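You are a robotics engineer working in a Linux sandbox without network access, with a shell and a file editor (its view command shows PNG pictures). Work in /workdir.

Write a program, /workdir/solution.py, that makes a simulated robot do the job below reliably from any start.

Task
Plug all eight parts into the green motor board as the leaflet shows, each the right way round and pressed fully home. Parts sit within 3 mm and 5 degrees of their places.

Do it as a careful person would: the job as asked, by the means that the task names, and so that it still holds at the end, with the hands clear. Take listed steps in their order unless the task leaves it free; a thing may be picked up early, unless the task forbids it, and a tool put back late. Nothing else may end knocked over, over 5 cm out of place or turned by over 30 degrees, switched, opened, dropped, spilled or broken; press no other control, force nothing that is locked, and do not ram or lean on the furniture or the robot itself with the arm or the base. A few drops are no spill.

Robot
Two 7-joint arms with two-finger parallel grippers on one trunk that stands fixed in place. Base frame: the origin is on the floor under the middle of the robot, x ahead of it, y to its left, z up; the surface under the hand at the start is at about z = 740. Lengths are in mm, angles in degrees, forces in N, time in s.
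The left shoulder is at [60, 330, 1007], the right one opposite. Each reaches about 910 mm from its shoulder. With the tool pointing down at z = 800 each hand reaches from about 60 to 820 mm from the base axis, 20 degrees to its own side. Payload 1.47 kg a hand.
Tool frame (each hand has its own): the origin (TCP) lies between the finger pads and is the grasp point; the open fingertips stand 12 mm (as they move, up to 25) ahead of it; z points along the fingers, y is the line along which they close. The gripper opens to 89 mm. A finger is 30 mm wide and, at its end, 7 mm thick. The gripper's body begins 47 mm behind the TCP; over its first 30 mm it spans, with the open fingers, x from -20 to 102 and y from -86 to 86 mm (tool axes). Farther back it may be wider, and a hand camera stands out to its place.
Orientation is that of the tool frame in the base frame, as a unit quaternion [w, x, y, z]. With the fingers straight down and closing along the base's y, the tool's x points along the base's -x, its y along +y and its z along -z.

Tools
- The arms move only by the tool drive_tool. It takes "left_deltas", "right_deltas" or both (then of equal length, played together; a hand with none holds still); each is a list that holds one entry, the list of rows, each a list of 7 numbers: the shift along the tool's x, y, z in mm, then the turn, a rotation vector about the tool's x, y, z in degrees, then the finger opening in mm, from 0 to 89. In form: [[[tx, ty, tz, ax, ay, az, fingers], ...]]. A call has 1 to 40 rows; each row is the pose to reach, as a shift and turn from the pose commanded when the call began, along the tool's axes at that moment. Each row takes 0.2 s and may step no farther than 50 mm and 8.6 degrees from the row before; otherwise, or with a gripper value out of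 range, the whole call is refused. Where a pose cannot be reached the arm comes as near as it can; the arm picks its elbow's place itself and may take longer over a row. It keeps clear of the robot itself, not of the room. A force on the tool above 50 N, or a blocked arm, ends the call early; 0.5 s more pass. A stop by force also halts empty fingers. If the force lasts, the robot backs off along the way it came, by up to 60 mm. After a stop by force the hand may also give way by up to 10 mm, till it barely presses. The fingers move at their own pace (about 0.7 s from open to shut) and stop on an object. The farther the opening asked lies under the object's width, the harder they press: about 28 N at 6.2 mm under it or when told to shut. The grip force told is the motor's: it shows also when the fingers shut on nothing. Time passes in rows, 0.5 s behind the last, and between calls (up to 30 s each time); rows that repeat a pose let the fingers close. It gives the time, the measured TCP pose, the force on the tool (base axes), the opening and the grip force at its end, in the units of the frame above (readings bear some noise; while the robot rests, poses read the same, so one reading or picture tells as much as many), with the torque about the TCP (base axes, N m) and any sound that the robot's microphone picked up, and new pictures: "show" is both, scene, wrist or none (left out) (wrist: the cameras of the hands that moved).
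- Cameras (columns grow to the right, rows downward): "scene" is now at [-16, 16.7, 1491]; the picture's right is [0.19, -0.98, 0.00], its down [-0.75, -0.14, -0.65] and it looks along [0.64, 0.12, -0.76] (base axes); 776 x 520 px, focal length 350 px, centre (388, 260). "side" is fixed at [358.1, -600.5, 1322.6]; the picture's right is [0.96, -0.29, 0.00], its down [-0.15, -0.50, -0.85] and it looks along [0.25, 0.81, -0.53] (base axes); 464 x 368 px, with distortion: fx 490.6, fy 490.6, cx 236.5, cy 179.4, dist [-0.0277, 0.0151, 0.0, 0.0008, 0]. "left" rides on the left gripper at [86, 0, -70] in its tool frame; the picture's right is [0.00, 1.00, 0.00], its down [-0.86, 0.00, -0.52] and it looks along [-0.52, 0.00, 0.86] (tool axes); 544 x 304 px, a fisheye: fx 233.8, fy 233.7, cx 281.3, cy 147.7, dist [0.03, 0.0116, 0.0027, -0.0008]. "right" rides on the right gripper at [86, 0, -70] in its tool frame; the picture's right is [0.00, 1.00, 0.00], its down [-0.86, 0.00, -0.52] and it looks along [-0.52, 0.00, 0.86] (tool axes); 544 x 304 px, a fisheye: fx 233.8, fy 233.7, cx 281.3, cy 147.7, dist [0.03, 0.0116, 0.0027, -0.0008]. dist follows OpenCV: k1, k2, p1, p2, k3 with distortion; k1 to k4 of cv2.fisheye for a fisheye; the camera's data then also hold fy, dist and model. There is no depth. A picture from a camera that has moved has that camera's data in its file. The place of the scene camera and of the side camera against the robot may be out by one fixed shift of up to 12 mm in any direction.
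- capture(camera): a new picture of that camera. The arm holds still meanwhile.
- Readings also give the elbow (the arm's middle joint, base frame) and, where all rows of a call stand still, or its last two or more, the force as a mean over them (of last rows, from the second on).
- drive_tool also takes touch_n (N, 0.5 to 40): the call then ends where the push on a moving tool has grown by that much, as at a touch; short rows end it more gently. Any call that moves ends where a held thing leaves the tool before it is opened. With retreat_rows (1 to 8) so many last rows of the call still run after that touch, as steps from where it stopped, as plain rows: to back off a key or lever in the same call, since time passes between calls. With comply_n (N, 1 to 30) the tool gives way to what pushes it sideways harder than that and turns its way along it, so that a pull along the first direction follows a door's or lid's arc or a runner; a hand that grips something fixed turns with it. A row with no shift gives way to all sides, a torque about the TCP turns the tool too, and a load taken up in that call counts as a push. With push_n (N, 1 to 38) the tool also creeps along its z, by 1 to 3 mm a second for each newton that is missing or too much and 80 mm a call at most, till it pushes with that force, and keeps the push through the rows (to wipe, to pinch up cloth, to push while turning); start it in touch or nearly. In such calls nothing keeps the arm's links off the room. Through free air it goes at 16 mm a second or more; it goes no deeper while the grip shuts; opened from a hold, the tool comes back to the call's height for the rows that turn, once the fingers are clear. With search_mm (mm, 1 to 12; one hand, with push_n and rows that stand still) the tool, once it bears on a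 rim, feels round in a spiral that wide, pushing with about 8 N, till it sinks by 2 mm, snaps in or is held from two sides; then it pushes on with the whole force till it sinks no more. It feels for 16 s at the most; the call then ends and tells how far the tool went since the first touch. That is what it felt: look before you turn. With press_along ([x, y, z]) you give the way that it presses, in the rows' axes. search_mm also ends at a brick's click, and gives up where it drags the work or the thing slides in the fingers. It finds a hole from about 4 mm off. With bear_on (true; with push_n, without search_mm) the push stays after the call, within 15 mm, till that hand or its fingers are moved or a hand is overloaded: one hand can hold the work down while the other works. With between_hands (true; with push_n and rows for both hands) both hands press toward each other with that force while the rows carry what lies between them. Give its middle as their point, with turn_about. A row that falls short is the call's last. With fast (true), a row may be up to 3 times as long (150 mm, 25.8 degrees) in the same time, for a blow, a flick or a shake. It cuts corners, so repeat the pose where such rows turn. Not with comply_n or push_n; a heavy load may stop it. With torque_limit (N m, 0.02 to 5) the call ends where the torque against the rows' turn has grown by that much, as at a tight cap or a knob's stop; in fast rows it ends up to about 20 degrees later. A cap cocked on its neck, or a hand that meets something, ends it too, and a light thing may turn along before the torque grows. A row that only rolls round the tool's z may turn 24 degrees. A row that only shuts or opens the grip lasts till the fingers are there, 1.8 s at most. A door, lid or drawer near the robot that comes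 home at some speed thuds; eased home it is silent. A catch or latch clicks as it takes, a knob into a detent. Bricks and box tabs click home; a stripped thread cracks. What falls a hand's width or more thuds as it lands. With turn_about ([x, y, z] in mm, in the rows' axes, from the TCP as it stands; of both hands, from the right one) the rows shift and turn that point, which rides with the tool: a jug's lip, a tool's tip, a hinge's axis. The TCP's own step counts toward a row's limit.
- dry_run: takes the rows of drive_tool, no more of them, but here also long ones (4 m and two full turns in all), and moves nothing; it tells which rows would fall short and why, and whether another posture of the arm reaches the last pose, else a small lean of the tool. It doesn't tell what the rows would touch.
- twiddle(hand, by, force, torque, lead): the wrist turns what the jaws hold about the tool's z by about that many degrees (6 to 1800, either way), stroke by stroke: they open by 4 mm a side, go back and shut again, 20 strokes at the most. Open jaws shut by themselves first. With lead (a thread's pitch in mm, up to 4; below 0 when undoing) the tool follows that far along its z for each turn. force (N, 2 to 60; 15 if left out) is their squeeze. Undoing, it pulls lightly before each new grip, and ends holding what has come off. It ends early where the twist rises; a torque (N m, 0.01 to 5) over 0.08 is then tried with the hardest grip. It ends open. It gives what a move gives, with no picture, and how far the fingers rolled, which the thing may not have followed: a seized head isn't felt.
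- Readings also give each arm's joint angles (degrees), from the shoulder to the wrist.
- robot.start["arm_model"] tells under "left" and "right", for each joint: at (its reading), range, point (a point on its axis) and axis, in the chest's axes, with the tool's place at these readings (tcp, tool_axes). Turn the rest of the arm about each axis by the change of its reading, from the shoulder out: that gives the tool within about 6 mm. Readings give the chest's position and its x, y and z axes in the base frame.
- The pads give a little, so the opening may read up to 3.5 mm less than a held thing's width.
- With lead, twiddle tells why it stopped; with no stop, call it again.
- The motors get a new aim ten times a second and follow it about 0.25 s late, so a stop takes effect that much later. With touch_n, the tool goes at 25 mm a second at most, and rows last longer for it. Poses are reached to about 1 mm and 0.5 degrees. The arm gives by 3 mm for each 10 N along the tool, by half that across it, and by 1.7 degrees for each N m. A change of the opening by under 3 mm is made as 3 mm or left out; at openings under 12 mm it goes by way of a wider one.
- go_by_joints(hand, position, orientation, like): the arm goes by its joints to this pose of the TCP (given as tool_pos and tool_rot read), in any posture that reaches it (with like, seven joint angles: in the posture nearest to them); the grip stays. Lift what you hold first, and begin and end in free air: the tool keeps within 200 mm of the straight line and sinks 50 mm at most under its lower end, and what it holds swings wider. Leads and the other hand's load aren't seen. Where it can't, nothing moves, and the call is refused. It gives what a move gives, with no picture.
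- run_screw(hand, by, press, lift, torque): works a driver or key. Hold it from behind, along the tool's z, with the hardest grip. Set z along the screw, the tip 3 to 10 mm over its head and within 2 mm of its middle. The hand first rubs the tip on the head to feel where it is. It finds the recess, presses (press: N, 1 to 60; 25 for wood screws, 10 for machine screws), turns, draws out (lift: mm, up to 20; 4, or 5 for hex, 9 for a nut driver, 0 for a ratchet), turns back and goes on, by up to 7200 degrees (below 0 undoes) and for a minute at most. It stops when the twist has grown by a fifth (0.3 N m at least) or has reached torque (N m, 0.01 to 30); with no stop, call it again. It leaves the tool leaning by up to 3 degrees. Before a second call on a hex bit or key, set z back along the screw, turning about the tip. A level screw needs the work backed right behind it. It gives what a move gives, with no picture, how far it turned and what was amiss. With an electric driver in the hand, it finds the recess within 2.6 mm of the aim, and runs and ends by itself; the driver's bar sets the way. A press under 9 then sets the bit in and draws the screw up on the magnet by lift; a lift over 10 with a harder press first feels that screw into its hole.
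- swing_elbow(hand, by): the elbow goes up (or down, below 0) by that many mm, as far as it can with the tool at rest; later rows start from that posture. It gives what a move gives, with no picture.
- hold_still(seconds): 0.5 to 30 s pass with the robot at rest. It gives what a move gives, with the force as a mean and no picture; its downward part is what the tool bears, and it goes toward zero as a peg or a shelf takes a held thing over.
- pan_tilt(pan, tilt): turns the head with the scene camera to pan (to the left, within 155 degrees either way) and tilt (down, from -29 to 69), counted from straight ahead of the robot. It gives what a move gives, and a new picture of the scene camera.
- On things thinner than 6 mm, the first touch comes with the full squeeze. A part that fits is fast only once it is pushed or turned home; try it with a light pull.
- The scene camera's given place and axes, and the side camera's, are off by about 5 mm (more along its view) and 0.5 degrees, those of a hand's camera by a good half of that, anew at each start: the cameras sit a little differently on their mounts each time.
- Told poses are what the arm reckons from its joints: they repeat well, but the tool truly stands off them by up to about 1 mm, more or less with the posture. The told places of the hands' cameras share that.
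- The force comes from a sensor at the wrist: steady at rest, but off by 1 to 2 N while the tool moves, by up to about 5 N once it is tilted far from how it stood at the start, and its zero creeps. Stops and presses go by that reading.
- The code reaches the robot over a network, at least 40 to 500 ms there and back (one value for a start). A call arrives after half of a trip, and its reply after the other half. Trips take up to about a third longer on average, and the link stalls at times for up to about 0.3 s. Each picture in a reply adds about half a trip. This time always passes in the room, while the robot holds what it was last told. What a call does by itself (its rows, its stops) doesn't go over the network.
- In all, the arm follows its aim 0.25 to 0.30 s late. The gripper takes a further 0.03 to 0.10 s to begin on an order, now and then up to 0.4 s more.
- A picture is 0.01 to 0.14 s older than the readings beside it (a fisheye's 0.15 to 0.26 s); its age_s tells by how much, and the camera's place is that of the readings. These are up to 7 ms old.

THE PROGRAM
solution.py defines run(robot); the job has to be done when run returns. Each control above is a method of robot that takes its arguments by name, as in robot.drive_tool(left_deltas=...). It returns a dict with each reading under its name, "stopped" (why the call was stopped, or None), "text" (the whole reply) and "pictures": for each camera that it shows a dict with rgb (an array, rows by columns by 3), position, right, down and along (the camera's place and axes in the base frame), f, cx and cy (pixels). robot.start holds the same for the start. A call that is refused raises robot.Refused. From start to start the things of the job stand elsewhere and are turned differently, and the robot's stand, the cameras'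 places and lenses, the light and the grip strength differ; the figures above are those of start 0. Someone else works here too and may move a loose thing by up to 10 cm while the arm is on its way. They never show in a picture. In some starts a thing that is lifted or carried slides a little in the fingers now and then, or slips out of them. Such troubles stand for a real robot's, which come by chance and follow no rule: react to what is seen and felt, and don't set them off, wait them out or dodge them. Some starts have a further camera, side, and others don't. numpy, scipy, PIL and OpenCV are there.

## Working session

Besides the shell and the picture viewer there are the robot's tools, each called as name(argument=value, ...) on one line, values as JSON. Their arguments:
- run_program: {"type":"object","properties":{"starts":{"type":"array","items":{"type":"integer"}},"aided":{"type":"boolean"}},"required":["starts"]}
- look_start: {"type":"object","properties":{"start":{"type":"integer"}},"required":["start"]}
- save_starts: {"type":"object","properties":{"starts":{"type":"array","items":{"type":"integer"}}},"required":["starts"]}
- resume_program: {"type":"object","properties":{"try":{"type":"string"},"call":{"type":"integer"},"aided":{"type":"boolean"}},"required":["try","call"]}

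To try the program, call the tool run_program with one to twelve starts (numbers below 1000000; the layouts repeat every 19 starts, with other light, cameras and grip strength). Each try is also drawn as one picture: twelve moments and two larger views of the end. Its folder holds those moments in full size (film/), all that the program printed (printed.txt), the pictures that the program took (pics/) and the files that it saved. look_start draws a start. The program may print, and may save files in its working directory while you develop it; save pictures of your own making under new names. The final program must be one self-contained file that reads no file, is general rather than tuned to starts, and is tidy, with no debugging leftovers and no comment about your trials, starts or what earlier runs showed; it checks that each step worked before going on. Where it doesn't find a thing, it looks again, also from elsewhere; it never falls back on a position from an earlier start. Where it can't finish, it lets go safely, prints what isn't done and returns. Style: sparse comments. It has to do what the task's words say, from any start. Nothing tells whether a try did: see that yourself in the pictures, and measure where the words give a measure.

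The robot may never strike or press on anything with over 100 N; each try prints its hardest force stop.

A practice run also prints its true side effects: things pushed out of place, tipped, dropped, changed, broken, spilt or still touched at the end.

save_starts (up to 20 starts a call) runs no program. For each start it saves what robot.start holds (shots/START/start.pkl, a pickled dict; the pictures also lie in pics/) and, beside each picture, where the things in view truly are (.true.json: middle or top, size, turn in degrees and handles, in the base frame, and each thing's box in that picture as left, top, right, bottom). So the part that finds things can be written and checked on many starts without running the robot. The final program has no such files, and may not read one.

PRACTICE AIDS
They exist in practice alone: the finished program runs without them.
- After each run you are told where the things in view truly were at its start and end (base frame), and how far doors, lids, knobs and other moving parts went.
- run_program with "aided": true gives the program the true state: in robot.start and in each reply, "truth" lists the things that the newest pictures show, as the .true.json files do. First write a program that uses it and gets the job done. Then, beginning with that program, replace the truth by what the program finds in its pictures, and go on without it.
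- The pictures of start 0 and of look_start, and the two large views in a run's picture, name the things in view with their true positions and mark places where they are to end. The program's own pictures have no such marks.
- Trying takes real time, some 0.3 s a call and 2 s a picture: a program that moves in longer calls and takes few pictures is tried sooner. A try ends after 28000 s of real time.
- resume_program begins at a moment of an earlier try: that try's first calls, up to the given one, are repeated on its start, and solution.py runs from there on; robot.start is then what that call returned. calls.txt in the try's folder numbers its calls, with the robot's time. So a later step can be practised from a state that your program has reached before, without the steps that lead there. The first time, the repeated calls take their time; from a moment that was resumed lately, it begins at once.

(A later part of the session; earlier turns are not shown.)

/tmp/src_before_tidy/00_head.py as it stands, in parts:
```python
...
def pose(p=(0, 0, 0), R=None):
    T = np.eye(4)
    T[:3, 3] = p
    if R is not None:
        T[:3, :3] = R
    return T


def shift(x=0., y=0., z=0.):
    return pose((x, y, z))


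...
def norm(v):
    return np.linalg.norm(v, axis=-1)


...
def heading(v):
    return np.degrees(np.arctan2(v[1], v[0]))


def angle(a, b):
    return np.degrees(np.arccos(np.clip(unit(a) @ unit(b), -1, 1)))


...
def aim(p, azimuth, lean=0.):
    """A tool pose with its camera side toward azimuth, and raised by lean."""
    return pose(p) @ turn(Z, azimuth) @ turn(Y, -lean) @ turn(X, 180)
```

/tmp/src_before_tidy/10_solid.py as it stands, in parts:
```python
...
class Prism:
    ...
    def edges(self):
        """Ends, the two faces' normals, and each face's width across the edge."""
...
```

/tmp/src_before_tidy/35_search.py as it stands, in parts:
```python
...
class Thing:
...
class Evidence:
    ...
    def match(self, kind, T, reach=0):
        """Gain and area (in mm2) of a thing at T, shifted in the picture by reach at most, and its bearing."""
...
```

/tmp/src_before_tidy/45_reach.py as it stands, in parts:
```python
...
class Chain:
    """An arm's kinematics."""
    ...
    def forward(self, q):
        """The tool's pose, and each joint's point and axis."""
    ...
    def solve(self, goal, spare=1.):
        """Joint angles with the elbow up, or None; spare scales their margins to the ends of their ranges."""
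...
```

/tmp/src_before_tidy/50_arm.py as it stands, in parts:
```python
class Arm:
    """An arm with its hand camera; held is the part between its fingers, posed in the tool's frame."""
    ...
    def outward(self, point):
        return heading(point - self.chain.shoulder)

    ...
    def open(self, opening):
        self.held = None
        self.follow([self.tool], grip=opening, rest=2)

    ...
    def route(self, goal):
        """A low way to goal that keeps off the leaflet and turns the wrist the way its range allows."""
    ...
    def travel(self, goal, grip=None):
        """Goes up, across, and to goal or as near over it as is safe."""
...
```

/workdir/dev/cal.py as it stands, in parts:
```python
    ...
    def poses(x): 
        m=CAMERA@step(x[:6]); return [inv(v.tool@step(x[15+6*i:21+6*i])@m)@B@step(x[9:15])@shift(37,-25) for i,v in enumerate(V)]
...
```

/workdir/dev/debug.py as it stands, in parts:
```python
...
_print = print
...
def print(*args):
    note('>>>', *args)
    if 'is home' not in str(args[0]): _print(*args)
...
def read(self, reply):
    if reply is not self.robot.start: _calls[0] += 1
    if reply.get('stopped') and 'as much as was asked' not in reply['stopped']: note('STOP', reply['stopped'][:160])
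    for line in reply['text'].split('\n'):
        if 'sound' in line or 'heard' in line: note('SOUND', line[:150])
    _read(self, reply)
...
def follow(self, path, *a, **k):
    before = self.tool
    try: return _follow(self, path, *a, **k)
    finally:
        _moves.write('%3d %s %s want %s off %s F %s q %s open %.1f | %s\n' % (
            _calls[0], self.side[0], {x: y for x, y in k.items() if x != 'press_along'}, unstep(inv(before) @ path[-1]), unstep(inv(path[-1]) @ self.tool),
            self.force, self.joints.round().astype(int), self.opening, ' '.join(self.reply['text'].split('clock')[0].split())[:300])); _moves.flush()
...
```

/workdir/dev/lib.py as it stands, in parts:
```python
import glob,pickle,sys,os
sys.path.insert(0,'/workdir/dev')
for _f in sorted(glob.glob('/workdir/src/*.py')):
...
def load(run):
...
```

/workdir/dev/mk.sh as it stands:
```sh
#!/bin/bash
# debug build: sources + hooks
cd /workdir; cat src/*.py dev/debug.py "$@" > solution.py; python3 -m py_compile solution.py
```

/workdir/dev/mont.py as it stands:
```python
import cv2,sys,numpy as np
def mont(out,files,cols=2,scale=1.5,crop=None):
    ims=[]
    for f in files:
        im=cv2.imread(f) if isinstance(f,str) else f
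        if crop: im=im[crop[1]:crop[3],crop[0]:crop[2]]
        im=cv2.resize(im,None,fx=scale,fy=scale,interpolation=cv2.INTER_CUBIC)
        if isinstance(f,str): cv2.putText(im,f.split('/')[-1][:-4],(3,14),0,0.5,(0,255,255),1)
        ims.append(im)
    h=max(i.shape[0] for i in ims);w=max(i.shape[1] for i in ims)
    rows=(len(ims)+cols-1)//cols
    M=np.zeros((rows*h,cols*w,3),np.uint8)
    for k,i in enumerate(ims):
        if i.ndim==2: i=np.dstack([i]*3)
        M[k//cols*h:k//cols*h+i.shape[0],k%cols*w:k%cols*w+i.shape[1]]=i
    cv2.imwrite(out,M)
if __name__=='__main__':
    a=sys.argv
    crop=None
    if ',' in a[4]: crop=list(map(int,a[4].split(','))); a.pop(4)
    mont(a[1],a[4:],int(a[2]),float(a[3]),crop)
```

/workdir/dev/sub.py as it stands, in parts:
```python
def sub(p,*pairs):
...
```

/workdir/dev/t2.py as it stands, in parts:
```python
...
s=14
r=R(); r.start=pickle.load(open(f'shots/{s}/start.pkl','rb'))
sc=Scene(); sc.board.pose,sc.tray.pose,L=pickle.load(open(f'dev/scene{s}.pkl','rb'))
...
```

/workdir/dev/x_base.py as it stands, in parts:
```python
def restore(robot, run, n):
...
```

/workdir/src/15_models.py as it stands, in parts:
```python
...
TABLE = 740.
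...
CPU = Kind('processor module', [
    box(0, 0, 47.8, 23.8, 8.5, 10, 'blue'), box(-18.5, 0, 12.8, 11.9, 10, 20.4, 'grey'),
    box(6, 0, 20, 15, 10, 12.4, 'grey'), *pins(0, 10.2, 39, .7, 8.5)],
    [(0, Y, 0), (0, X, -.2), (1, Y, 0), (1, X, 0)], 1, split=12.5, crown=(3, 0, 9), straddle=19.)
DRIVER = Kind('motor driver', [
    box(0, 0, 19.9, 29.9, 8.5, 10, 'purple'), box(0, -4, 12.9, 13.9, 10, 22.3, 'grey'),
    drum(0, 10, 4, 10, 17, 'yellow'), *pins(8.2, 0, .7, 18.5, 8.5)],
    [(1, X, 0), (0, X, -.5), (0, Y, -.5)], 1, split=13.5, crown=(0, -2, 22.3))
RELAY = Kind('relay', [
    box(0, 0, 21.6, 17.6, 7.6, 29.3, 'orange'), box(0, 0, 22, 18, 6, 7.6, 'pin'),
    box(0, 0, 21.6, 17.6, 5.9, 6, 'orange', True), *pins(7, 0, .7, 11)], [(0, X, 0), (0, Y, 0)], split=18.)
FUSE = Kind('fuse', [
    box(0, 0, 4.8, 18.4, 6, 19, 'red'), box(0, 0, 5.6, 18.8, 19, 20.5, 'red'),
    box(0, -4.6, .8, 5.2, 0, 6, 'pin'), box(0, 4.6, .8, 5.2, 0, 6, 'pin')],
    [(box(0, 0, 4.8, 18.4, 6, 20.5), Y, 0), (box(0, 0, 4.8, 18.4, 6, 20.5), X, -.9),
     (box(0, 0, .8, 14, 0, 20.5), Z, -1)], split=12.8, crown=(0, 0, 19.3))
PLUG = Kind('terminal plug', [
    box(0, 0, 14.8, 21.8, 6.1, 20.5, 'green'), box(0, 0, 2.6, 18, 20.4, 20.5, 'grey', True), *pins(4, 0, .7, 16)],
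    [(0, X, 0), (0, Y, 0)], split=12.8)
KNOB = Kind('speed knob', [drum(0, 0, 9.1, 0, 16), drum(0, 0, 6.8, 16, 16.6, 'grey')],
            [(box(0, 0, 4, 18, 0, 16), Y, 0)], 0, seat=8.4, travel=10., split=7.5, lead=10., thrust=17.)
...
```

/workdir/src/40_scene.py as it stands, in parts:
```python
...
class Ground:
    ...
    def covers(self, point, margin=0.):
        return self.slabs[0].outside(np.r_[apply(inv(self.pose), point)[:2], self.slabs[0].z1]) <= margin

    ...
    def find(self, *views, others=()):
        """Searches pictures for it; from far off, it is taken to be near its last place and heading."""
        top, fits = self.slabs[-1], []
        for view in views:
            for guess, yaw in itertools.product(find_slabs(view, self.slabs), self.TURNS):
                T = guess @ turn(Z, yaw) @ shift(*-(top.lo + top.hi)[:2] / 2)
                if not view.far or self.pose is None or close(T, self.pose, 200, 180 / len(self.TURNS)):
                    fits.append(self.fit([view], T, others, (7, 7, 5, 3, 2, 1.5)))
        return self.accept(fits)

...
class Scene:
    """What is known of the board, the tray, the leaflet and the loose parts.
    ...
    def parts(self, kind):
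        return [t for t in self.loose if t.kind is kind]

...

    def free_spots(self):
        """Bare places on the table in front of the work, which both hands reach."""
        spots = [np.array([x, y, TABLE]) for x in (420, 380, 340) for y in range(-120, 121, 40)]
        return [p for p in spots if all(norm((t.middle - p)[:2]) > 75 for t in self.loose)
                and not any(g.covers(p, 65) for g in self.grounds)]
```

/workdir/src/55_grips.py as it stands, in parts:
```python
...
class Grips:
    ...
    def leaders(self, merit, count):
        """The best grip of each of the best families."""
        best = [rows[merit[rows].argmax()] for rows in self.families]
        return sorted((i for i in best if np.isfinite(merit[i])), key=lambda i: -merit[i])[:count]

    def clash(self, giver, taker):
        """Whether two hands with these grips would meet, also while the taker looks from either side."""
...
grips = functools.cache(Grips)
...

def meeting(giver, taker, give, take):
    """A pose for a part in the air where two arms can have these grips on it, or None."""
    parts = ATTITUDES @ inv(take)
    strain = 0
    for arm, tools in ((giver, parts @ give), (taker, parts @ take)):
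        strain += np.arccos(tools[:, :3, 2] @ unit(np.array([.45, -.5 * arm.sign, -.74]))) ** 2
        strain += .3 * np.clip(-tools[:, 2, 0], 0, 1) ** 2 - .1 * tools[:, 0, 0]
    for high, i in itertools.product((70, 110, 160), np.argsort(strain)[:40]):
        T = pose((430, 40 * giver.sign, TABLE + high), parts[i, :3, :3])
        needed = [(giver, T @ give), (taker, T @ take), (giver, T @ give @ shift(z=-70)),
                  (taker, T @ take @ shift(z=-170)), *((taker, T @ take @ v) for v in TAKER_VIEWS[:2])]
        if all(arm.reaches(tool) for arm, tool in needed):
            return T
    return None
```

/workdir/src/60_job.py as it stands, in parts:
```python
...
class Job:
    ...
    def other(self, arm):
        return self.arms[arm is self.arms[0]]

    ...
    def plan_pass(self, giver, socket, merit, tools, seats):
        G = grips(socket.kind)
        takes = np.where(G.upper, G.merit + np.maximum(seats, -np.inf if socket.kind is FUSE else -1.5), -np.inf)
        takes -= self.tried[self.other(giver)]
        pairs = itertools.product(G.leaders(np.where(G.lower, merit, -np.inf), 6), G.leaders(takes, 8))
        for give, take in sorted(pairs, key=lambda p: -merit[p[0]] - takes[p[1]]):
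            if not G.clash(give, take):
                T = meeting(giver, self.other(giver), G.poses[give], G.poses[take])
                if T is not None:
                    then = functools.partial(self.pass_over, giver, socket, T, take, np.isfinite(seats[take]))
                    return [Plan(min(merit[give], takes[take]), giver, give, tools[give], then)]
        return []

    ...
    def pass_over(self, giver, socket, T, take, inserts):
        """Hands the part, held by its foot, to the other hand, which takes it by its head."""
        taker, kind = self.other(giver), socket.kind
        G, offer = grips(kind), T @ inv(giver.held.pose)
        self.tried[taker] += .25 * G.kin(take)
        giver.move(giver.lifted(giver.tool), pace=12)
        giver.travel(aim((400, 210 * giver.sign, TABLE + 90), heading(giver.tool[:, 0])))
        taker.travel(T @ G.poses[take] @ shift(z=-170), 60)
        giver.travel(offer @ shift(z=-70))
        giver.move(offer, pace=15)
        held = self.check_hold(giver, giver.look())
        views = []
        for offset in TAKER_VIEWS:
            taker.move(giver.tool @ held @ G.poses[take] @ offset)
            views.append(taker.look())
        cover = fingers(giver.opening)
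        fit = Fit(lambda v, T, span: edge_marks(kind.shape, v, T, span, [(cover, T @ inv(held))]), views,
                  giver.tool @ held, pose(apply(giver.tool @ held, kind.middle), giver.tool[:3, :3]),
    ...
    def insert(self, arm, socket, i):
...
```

```bash
cd /workdir; cat > dev/slips.py <<'E'
from lib import *
import re
for run in sys.argv[1:]:
    run=os.path.basename(run.rstrip('/'))
    try: notes=open(f'runs/{run}/notes.txt').read().split('\n')
    except FileNotFoundError: continue
    if not any('slipped out' in n for n in notes): continue
    d=pickle.load(open(f'runs/{run}/log.pkl','rb'))['log']
    moves=open(f'runs/{run}/moves.txt').read().split('\n')
    st=pickle.load(open(glob.glob('shots/*/start.pkl')[0],'rb')) if glob.glob('shots/*/start.pkl') else None
    for i,n in enumerate(notes):
        m=re.match(r'\s*(\d+)\s+(\d+) >>> Trying again: the (.*) slipped out',n)
        if not m: continue
        call,pic,name=int(m[1]),int(m[2]),m[3]
        mv=[x for x in moves if re.match(r'\s*%d '%call,x)][0]
        side='left' if mv.split()[1]=='l' else 'right'
        q=np.array(re.search(r' q \[(.*?)\]',mv)[1].split(),float)
        T=Chain(st,side).forward(q)[0]
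        g=[x for x in notes[:i] if ' grasp ' in x][-1].split()[3]
        nxt=[x for x in notes[i:] if 'examine' in x and name in x and 'None' not in x]
        found=np.array(re.search(r'\(\[(.*?)\]',nxt[0])[1].split(),float) if nxt else None
        print(run,call,side,name,'w',g,'at',T[:3,3].round(),'tilt',round(angle(T[:3,2],-Z)),'found',found,None if found is None else round(norm((found-T[:3,3])[:2])),'|',mv[:75])
E
export OMP_NUM_THREADS=1 OPENBLAS_NUM_THREADS=1; python3 dev/slips.py runs/02[0-8]_*; cat dev/x_base.py
```

```text
020_start1 228 left relay w 17.60 at [612.  70. 845.] tilt 1 found [607.6  68.  752.1] 5 | 228 l {'pace': 35} want [-247.4  -13.3    2.1   -0.4    0.3   -3.9] off [15
020_start1 266 left relay w 21.60 at [433. 132. 900.] tilt 81 found None None | 266 l {'pace': 35} want [-58.6  73.  -59.3  16.4 -94.6 -62.4] off [ 5.3  3.
021_start10 416 left terminal plug w 14.80 at [741. 128. 832.] tilt 17 found [744.2 161.4 753.1] 34 | 416 l {'pace': 35} want [  76.3 -367.4   27.8  -25.5   -0.1   70.1] off [13
021_start5 84 right motor driver w 12.90 at [ 454. -133.  835.] tilt 1 found [ 368.  -128.1  750.6] 86 |  84 r {'pace': 35} want [-282.7  -63.     0.3   -0.7   -0.1   -0.3] off [30
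021_start5 125 right motor driver w 29.90 at [ 424. -145.  883.] tilt 73 found [ 312.3 -243.2  750.6] 149 | 125 r {'pace': 35} want [ 84.1 -33.7 -66.6 -16.3  99.5 -77.4] off [ -0.4 -1
021_start5 158 left motor driver w 19.90 at [419. 140. 884.] tilt 70 found [566.4 139.2 748.9] 148 | 158 l {'pace': 35} want [ 87.8  22.6 -65.3  89.3  79.4 118.4] off [ 14.7   
021_start6 40 left processor module w 23.80 at [573. 223. 809.] tilt 0 found None None |  40 l {'rest': 1, 'show': 'wrist'} want [ 0.  0.  0.  0.  0. -0.] off [ 0.1
021_start6 272 right fuse w 18.40 at [585.  13. 826.] tilt 2 found [579.5  30.  761.4] 18 | 272 r {'pace': 12} want [ -1.1   0.  -38.1   0.    0.    0. ] off [ 0.2 -0.
021_start6 320 left fuse w 4.80 at [462.  36. 832.] tilt 10 found [498.6 123.6 742.7] 95 | 320 l {'pace': 35} want [-97.8 125.3 -15.7  -0.4  -0.1   4.5] off [ 23.6 -3
022_start1 249 left relay w 17.60 at [608.  74. 848.] tilt 1 found [632.4  22.5 748.1] 57 | 249 l {'pace': 35} want [-247.6  -12.9    1.2   -0.1    0.3   -4. ] off [14
022_start1 294 left relay w 21.60 at [500. 103. 858.] tilt 27 found [538.3  43.9 750. ] 70 | 294 l {'pace': 35} want [ 196.   152.  -121.1   35.    31.8   72.1] off [-1
022_start1 341 left relay w 17.60 at [481.  71. 863.] tilt 32 found [477.8 139.3 748.1] 69 | 341 l {'pace': 35} want [ 195.9  152.1 -119.9   63.8   -3.5  154.7] off [ 1
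022_start1 473 right terminal plug w 21.80 at [ 400. -210.  829.] tilt 0 found [ 502.2 -225.6  745.8] 103 | 473 r {'pace': 35} want [-160.4  144.6   -3.4   -0.3   -0.2    0. ] off [-0
022_start1 520 left terminal plug w 21.80 at [438.  51. 899.] tilt 38 found [481.6  59.2 753. ] 45 | 520 l {'pace': 35} want [253.9 110.6 -66.7  58.9 -25.3 154.3] off [ 181.7  
022_start35 198 left relay w 21.60 at [662. 137. 821.] tilt 0 found [611.7  64.8 748.2] 88 | 198 l {'pace': 10} want [ 0.9 -0.6 21.6 -0.3  0.9 -0.1] off [ 0.2  1.4 -3.6
026_start29 231 left motor driver w 12.90 at [604. 159. 835.] tilt 1 found [528.   -5.5 750.7] 181 | 231 l {'pace': 35} want [-404.2   18.7    2.5   -0.3    0.3  -61.4] off [ 7
026_start29 427 left relay w 21.60 at [682.  76. 848.] tilt 9 found [526.2 155.8 749.9] 175 | 427 l {'pace': 35} want [ 139.1 -226.9   26.9  -14.    -0.3   75.4] off [12
026_start30 224 left motor driver w 12.90 at [560.  39. 833.] tilt 1 found [444.5   2.5 749. ] 122 | 224 l {'pace': 35} want [ 260.4 -305.     3.7   -0.3   -0.7   23.9] off [-5
026_start55 218 left motor driver w 12.90 at [570. 232. 829.] tilt 1 found [576.1 200.  769.6] 32 | 218 l {'pace': 35} want [ -78.1 -254.4   -1.9    0.2    0.1  -74.9] off [ 0
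028_start57 417 right fuse w 18.40 at [ 405. -127.  892.] tilt 41 found [ 551.8 -104.4  761.6] 149 | 417 r {'pace': 35} want [ 41.8 -88.2 -75.8  58.1 -11.8  96.3] off [ 23.    
028_start65 238 left motor driver w 12.90 at [637. 102. 836.] tilt 8 found [578.8 139.4 749.8] 69 | 238 l {'pace': 35} want [ -17.6 -322.7   -2.5    9.6   -0.2  -55.9] off [-1
028_start65 264 right motor driver w 29.90 at [ 401. -212.  836.] tilt 1 found None None | 264 r {'pace': 35} want [-155.4  359.7   -1.2   -0.1   -0.3    0. ] off [ 0

def restore(robot, run, n):
    d = pickle.load(open(f'/workdir/runs/{run}/log.pkl', 'rb')); e = d['log'][n - 1]
    s0 = pickle.load(open('/workdir/shots/0/start.pkl', 'rb'))
    for k in ('arm_model', 'chest position', 'chest axes'): robot.start.setdefault(k, s0[k])
    job = Job(robot); sc = job.scene
    for a in job.arms: a.camera.correct(d['cams'][a.side][0]); a.camera.white = d['cams'][a.side][1]
    sc.board.pose, sc.tray.pose, sc.leaflet = e['board'], e['tray'], d['leaflet']; sc.board.fill([SOCKETS[i] for i in e['filled']])
    sc.loose = [Thing([k for k in KINDS if k.name == name][0], T) for name, T in e['loose']]
    return job
```

```bash
cd /workdir; cat > dev/x_slip.py <<'E'

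def run(robot):
    job = restore(robot, '028_start65', 57)
    arm = job.arms[1]
    d = pickle.load(open('/workdir/runs/028_start65/log.pkl', 'rb'))['log'][56]
    arm.held, arm.width, arm.grip = Thing(DRIVER, d['held'][1]), 30., GRIP
    try:
        arm.travel(aim((400, -210, TABLE + 90), heading(arm.tool[:, 0])))
    except Trouble as t:
        _print(t)
    _print(arm.tool[:3, 3], arm.reply['text'][:600])
    r = robot.hold_still(seconds=2); _print(r.get('heard'))
E
(cat dev/x_base.py dev/x_slip.py; echo "GRIP = 0.") > /tmp/x.py; dev/mk.sh /tmp/x.py
```

```text
(no output)
```

resume_program(try="028_start65", call=263, aided=true)

```text
start 65: the program ran to its end; ended at 603 s after 2 calls; force stops 0; side effects: none; picture: runs/029_start65/film.png
truly, at the start (base frame, mm): motor board middle [598.0, 235.0, 759.0], turned -33.0 degrees; processor module middle [547.0, 13.0, 762.0], turned -90.0 degrees; motor driver middle [653.0, 25.0, 763.0], turned -90.0 degrees; motor driver middle [653.0, -30.0, 763.0], turned -90.0 degrees; motor driver middle [653.0, -85.0, 763.0], turned -90.0 degrees; relay middle [600.0, 25.0, 767.0], turned -90.0 degrees; fuse middle [600.0, -30.0, 762.0], turned -90.0 degrees; terminal plug middle [601.0, -64.0, 759.0], turned -61.0 degrees; speed knob middle [551.0, -54.0, 760.0], turned -175.0 degrees; module board middle [595.0, -30.0, 749.0], turned -90.0 degrees
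truly, at the end (base frame, mm): motor board middle [598.0, 235.0, 759.0], turned -33.0 degrees; processor module middle [546.0, 241.0, 770.0], turned -33.0 degrees; motor driver middle [598.0, 265.0, 771.0], turned -33.0 degrees; motor driver middle [563.0, 288.0, 771.0], turned -33.0 degrees; motor driver middle [367.0, -272.0, 754.0], turned -77.0 degrees; relay middle [600.0, 25.0, 767.0], turned -90.0 degrees; fuse middle [600.0, -30.0, 762.0], turned -90.0 degrees; terminal plug middle [601.0, -64.0, 759.0], turned -37.0 degrees; speed knob middle [551.0, -54.0, 760.0], turned -175.0 degrees; module board middle [595.0, -30.0, 749.0], turned -90.0 degrees
the motor driver slipped out
[ 399.1 -210.   834.3] clock: 600.4
left_tool_pos: [369.8, 470.4, 940.0]
left_tool_rot: [0.0, 1.0, 0.002, -0.001]
left_wrist_force: [-0.8, -0.1, -0.3]
left_moment: [0.03, -0.13, 0.0]
left_gripper_width: 88.3
left_grasp_force: 0.1
left_joint angles: [-23.6, -23.6, -0.8, 144.5, -0.3, 59.1, -23.9]
left_elbow: [-4.1, 303.0, 1297.2]
right_tool_pos: [399.1, -210.0, 834.3]
right_tool_rot: [-0.001, 1.0, -0.031, 0.003]
right_wrist_force: [0.3, 0.0, -0.1]
right_moment: [0.0, 0.04, 0.01]
right_gripper_width: 0.0
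right_grasp_force: 22.7
right_joint angles: [-16.2, -9.7, 36.5, 150.1, 9.4, 37.7, 16.1]
right_elbow: [60.9, -298.0, 
None
```

```bash
cd /workdir; ls shots | tr '\n' ' '; ls shots/0 shots/0/pics; cat > /tmp/t.py <<'E'
import sys; sys.path.insert(0,'/workdir/dev')
from lib import *
ims=[]
for s in (0,8,4,7,10,11):
    st=pickle.load(open(f'shots/{s}/start.pkl','rb')); p=st['pictures']['scene']
    xs=np.arange(1000,0,-2.5); ys=np.arange(900,-600,-2.5)
    G=np.dstack([*np.meshgrid(xs,ys,indexing='ij'),np.full((len(xs),len(ys)),740.)])-p['position']
    u=p['cx']+p['f']*(G@p['right'])/(G@p['along']); v=p['cy']+p['f']*(G@p['down'])/(G@p['along'])
    im=cv2.remap(p['rgb'][...,::-1].copy(),u.astype(np.float32),v.astype(np.float32),1)
    for x in range(100,1000,100): cv2.line(im,(0,int((1000-x)/2.5)),(600,int((1000-x)/2.5)),(0,255,255),1) if x in(200,300,400) else None; cv2.putText(im,str(x),(2,int((1000-x)/2.5)),0,.35,(0,0,255))
    for y in range(-500,900,100): cv2.line(im,(int((900-y)/2.5),0),(int((900-y)/2.5),400),(0,255,255),1) if y in(-400,-300,-200,0) else None; cv2.putText(im,str(y),(int((900-y)/2.5)-10,10),0,.35,(0,0,255))
    ims.append(im)
cv2.imwrite('/tmp/top.png',np.vstack([np.hstack(ims[i:i+2]) for i in (0,2,4)]))
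E
python3 /tmp/t.py
```

```text
0 1 10 11 12 13 14 15 16 17 18 2 3 4 5 6 7 8 9 shots/0:
pics
start.pkl

shots/0/pics:
000_left.json
000_left.png
000_left.true.json
000_right.json
000_right.png
000_right.true.json
000_scene.json
000_scene.png
000_scene.true.json
000_side.json
000_side.png
000_side.true.json
```

View /tmp/top.png

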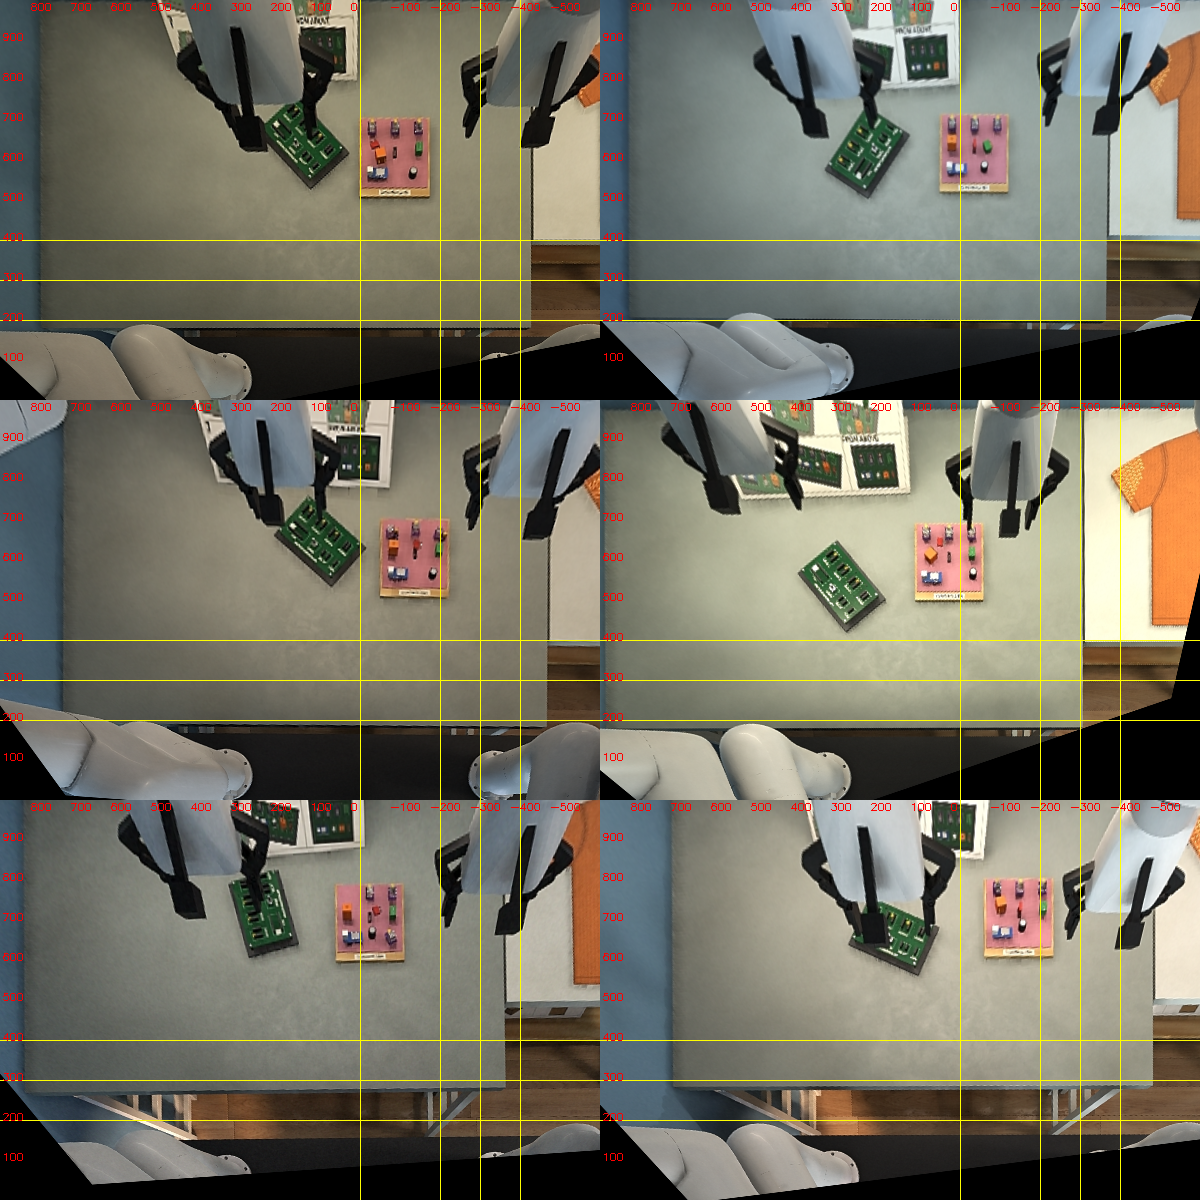

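```bash
cd /workdir; cat > dev/x_slip.py <<'E'

def run(robot):
    job = restore(robot, '028_start65', 57)
    arm = job.arms[1]
    d = pickle.load(open('/workdir/runs/028_start65/log.pkl', 'rb'))['log'][56]
    arm.held, arm.width, arm.grip = Thing(DRIVER, d['held'][1]), 30., GRIP
    try:
        arm.follow(arm.route(aim((400, -210, TABLE + 90), heading(arm.tool[:, 0]))), pace=PACE)
    except Trouble as t:
        _print(t)
    _print(arm.tool[:3, 3], arm.reply['stopped'], arm.opening, arm.reply['right_grasp_force'])
    r = robot.hold_still(seconds=2); _print(r.get('heard'))
E
(cat dev/x_base.py dev/x_slip.py; echo "GRIP, PACE = 23.5, 35") > /tmp/x.py; dev/mk.sh /tmp/x.py
```

```text
(no output)
```

resume_program(try="028_start65", call=263, aided=true)

```text
start 65: the program ran to its end; ended at 603 s after 2 calls; force stops 0; side effects: mc driver3 is still touched; picture: runs/030_start65/film.png
truly, at the start (base frame, mm): motor board middle [598.0, 235.0, 759.0], turned -33.0 degrees; processor module middle [547.0, 13.0, 762.0], turned -90.0 degrees; motor driver middle [653.0, 25.0, 763.0], turned -90.0 degrees; motor driver middle [653.0, -30.0, 763.0], turned -90.0 degrees; motor driver middle [653.0, -85.0, 763.0], turned -90.0 degrees; relay middle [600.0, 25.0, 767.0], turned -90.0 degrees; fuse middle [600.0, -30.0, 762.0], turned -90.0 degrees; terminal plug middle [601.0, -64.0, 759.0], turned -61.0 degrees; speed knob middle [551.0, -54.0, 760.0], turned -175.0 degrees; module board middle [595.0, -30.0, 749.0], turned -90.0 degrees
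truly, at the end (base frame, mm): motor board middle [598.0, 235.0, 759.0], turned -33.0 degrees; processor module middle [546.0, 241.0, 770.0], turned -33.0 degrees; motor driver middle [598.0, 265.0, 771.0], turned -33.0 degrees; motor driver middle [563.0, 288.0, 771.0], turned -33.0 degrees; motor driver middle [401.0, -210.0, 809.0], turned -4.0 degrees; relay middle [600.0, 25.0, 767.0], turned -90.0 degrees; fuse middle [600.0, -30.0, 762.0], turned -90.0 degrees; terminal plug middle [601.0, -64.0, 759.0], turned -37.0 degrees; speed knob middle [551.0, -54.0, 760.0], turned -175.0 degrees; module board middle [595.0, -30.0, 749.0], turned -90.0 degrees
[ 399.7 -210.4  834.7] None 30.0 17.3
None
```

```bash
cd /workdir; (cat dev/x_base.py dev/x_slip.py; echo "GRIP, PACE = 0, 15") > /tmp/x.py; dev/mk.sh /tmp/x.py
```

```text
(no output)
```

resume_program(try="028_start65", call=263, aided=true)

```text
start 65: the program ran to its end; ended at 605 s after 2 calls; force stops 0; side effects: none; picture: runs/031_start65/film.png
truly, at the start (base frame, mm): motor board middle [598.0, 235.0, 759.0], turned -33.0 degrees; processor module middle [547.0, 13.0, 762.0], turned -90.0 degrees; motor driver middle [653.0, 25.0, 763.0], turned -90.0 degrees; motor driver middle [653.0, -30.0, 763.0], turned -90.0 degrees; motor driver middle [653.0, -85.0, 763.0], turned -90.0 degrees; relay middle [600.0, 25.0, 767.0], turned -90.0 degrees; fuse middle [600.0, -30.0, 762.0], turned -90.0 degrees; terminal plug middle [601.0, -64.0, 759.0], turned -61.0 degrees; speed knob middle [551.0, -54.0, 760.0], turned -175.0 degrees; module board middle [595.0, -30.0, 749.0], turned -90.0 degrees
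truly, at the end (base frame, mm): motor board middle [598.0, 235.0, 759.0], turned -33.0 degrees; processor module middle [546.0, 241.0, 770.0], turned -33.0 degrees; motor driver middle [598.0, 265.0, 771.0], turned -33.0 degrees; motor driver middle [563.0, 288.0, 771.0], turned -33.0 degrees; motor driver middle [449.0, -224.0, 751.0], turned 43.0 degrees; relay middle [600.0, 25.0, 767.0], turned -90.0 degrees; fuse middle [600.0, -30.0, 762.0], turned -90.0 degrees; terminal plug middle [601.0, -64.0, 759.0], turned -37.0 degrees; speed knob middle [551.0, -54.0, 760.0], turned -175.0 degrees; module board middle [595.0, -30.0, 749.0], turned -90.0 degrees
the motor driver slipped out
[ 432.9 -145.5  834.7] stopped in row 23 (right hand): the held thing left the tool; the commanded pose is now the measured one 0.0 23.0
None
```

```bash
cd /workdir; (cat dev/x_base.py dev/x_slip.py; echo "GRIP, PACE = 23.5, 15") > /tmp/x.py; dev/mk.sh /tmp/x.py
```

```text
(no output)
```

resume_program(try="028_start65", call=263, aided=true)

```text
start 65: the program ran to its end; ended at 606 s after 2 calls; force stops 0; side effects: mc driver3 is still touched; picture: runs/032_start65/film.png
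truly, at the start (base frame, mm): motor board middle [598.0, 235.0, 759.0], turned -33.0 degrees; processor module middle [547.0, 13.0, 762.0], turned -90.0 degrees; motor driver middle [653.0, 25.0, 763.0], turned -90.0 degrees; motor driver middle [653.0, -30.0, 763.0], turned -90.0 degrees; motor driver middle [653.0, -85.0, 763.0], turned -90.0 degrees; relay middle [600.0, 25.0, 767.0], turned -90.0 degrees; fuse middle [600.0, -30.0, 762.0], turned -90.0 degrees; terminal plug middle [601.0, -64.0, 759.0], turned -61.0 degrees; speed knob middle [551.0, -54.0, 760.0], turned -175.0 degrees; module board middle [595.0, -30.0, 749.0], turned -90.0 degrees
truly, at the end (base frame, mm): motor board middle [598.0, 235.0, 759.0], turned -33.0 degrees; processor module middle [546.0, 241.0, 770.0], turned -33.0 degrees; motor driver middle [598.0, 265.0, 771.0], turned -33.0 degrees; motor driver middle [563.0, 288.0, 771.0], turned -33.0 degrees; motor driver middle [401.0, -209.0, 809.0], turned -4.0 degrees; relay middle [600.0, 25.0, 767.0], turned -90.0 degrees; fuse middle [600.0, -30.0, 762.0], turned -90.0 degrees; terminal plug middle [601.0, -64.0, 759.0], turned -37.0 degrees; speed knob middle [551.0, -54.0, 760.0], turned -175.0 degrees; module board middle [595.0, -30.0, 749.0], turned -90.0 degrees
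[ 400.1 -209.8  834.3] None 30.0 17.4
None
```

```bash
cd /workdir; cat > /tmp/e.py <<'E'
import sys; sys.path.insert(0,'dev')
from sub import sub
sub('55_grips.py',
('''def meeting(giver, taker, give, take):
    """A pose for a part in the air where two arms can have these grips on it, or None."""''',
'''def meeting(giver, taker, give, take, place):
    """A pose for a part in the air over place where two arms can have these grips on it, or None."""'''),
("T = pose((430, 40 * giver.sign, TABLE + high), parts[i, :3, :3])","T = pose(place + (0, 40 * giver.sign, high), parts[i, :3, :3])"))
sub('40_scene.py',
(("    def free_spots(self):",None),
'''    def bench(self):
        """A place before the tray which both hands reach, well inside the table's edges."""
        return np.r_[np.clip(self.tray.pose[:2, 3] + (-125, 90), (430, -30), (550, 60)), TABLE]

    def free_spots(self):
        spots = [self.bench() + (x, y, 0) for x in (-10, -50, -90) for y in range(-120, 121, 40)]
        return [p for p in spots if all(norm((t.middle - p)[:2]) > 75 for t in self.loose)
                and not any(g.covers(p, 65) for g in self.grounds)]
'''))
sub('60_job.py',
("T = meeting(giver, self.other(giver), G.poses[give], G.poses[take])","T = meeting(giver, self.other(giver), G.poses[give], G.poses[take], self.scene.bench())"),
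('''        giver.travel(aim((400, 210 * giver.sign, TABLE + 90), heading(giver.tool[:, 0])))
        taker.travel(T @ G.poses[take] @ shift(z=-170), 60)
        giver.travel(offer @ shift(z=-70))
''','''        giver.travel(aim(self.scene.bench() + (-20, 100 * giver.sign, 90), heading(giver.tool[:, 0])))
        giver.travel(offer @ shift(z=-70))
        taker.travel(T @ G.poses[take] @ shift(z=-170), 60)
'''))
E
python3 /tmp/e.py; cat > /tmp/t.py <<'E'
import sys; sys.path.insert(0,'/workdir/dev')
from lib import *
import types
st=pickle.load(open('shots/0/start.pkl','rb')); sc=Scene(); sc.leaflet=780
robot=types.SimpleNamespace(start=st); arms=[Arm(robot,s,sc) for s in ('left','right')]
rng=np.random.default_rng(0)
cases=[]
for kind in (FUSE,RELAY,PLUG,DRIVER,CPU,KNOB):
    G=grips(kind)
    pairs=[p for p in itertools.product(G.leaders(np.where(G.lower,G.merit,-np.inf),40),G.leaders(np.where(G.upper,G.merit+G.seating,-np.inf),8))]
    pairs=[pairs[i] for i in rng.permutation(len(pairs))]
    pairs=list(itertools.islice((p for p in pairs if not G.clash(*p)),8))
    cases+=[(kind,G.poses[a],G.poses[b]) for a,b in pairs]
print(len(cases))
for place in ((430,0),(470,10),(470,60),(550,-30),(550,60)):
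    ok=0;hs=[];bad=0;tot=0;top=[]
    for kind,give,take in cases:
        for g,t in (arms,arms[::-1]):
            T=meeting(g,t,give,take,np.r_[place,TABLE])
            if T is None: continue
            ok+=1; hs.append(T[2,3]-TABLE)
            s=aim(np.r_[place,TABLE]+(-20,100*g.sign,90) if place!=(430,0) else (400,210*g.sign,TABLE+90),g.outward(np.r_[600,-50,750])+rng.uniform(-110,110))
            q=g.chain.solve(s,.4)
            if q is None: bad+=100; continue
            g.tool,g.joints=s,q; g.opening=g.grip=20
            path=g.route(T@give@shift(z=-70)); tot+=1; bad+=any(g.chain.solve(P,.2) is None for P in path[::3]); top.append(max(P[2,3] for P in path)-TABLE)
    print(place,'ok',ok,'height',np.mean(hs).round(),'routes with unreachable',bad,'of',tot,'top',np.mean(top).round(),flush=True)
E
export OMP_NUM_THREADS=1 OPENBLAS_NUM_THREADS=1; time python3 /tmp/t.py
```

```text
40
(430, 0) ok 77 height 144.0 routes with unreachable 0 of 77 top 162.0
(470, 10) ok 77 height 141.0 routes with unreachable 0 of 77 top 157.0
(470, 60) ok 77 height 141.0 routes with unreachable 0 of 77 top 156.0
(550, -30) ok 77 height 140.0 routes with unreachable 0 of 77 top 155.0
(550, 60) ok 77 height 140.0 routes with unreachable 0 of 77 top 155.0
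real	1m4.653s
user	1m4.219s
sys	0m0.121s
```

```bash
cd /workdir; sed -i 's/itertools.product((70, 110, 160), np.argsort/itertools.product((70, 100, 130, 160), np.argsort/' src/55_grips.py; export OMP_NUM_THREADS=1 OPENBLAS_NUM_THREADS=1; sed -i 's/for place in (.*):$/for place in ((470,10),):/' /tmp/t.py; python3 /tmp/t.py; dev/mk.sh
```

```text
40
(470, 10) ok 77 height 132.0 routes with unreachable 0 of 77 top 149.0
```

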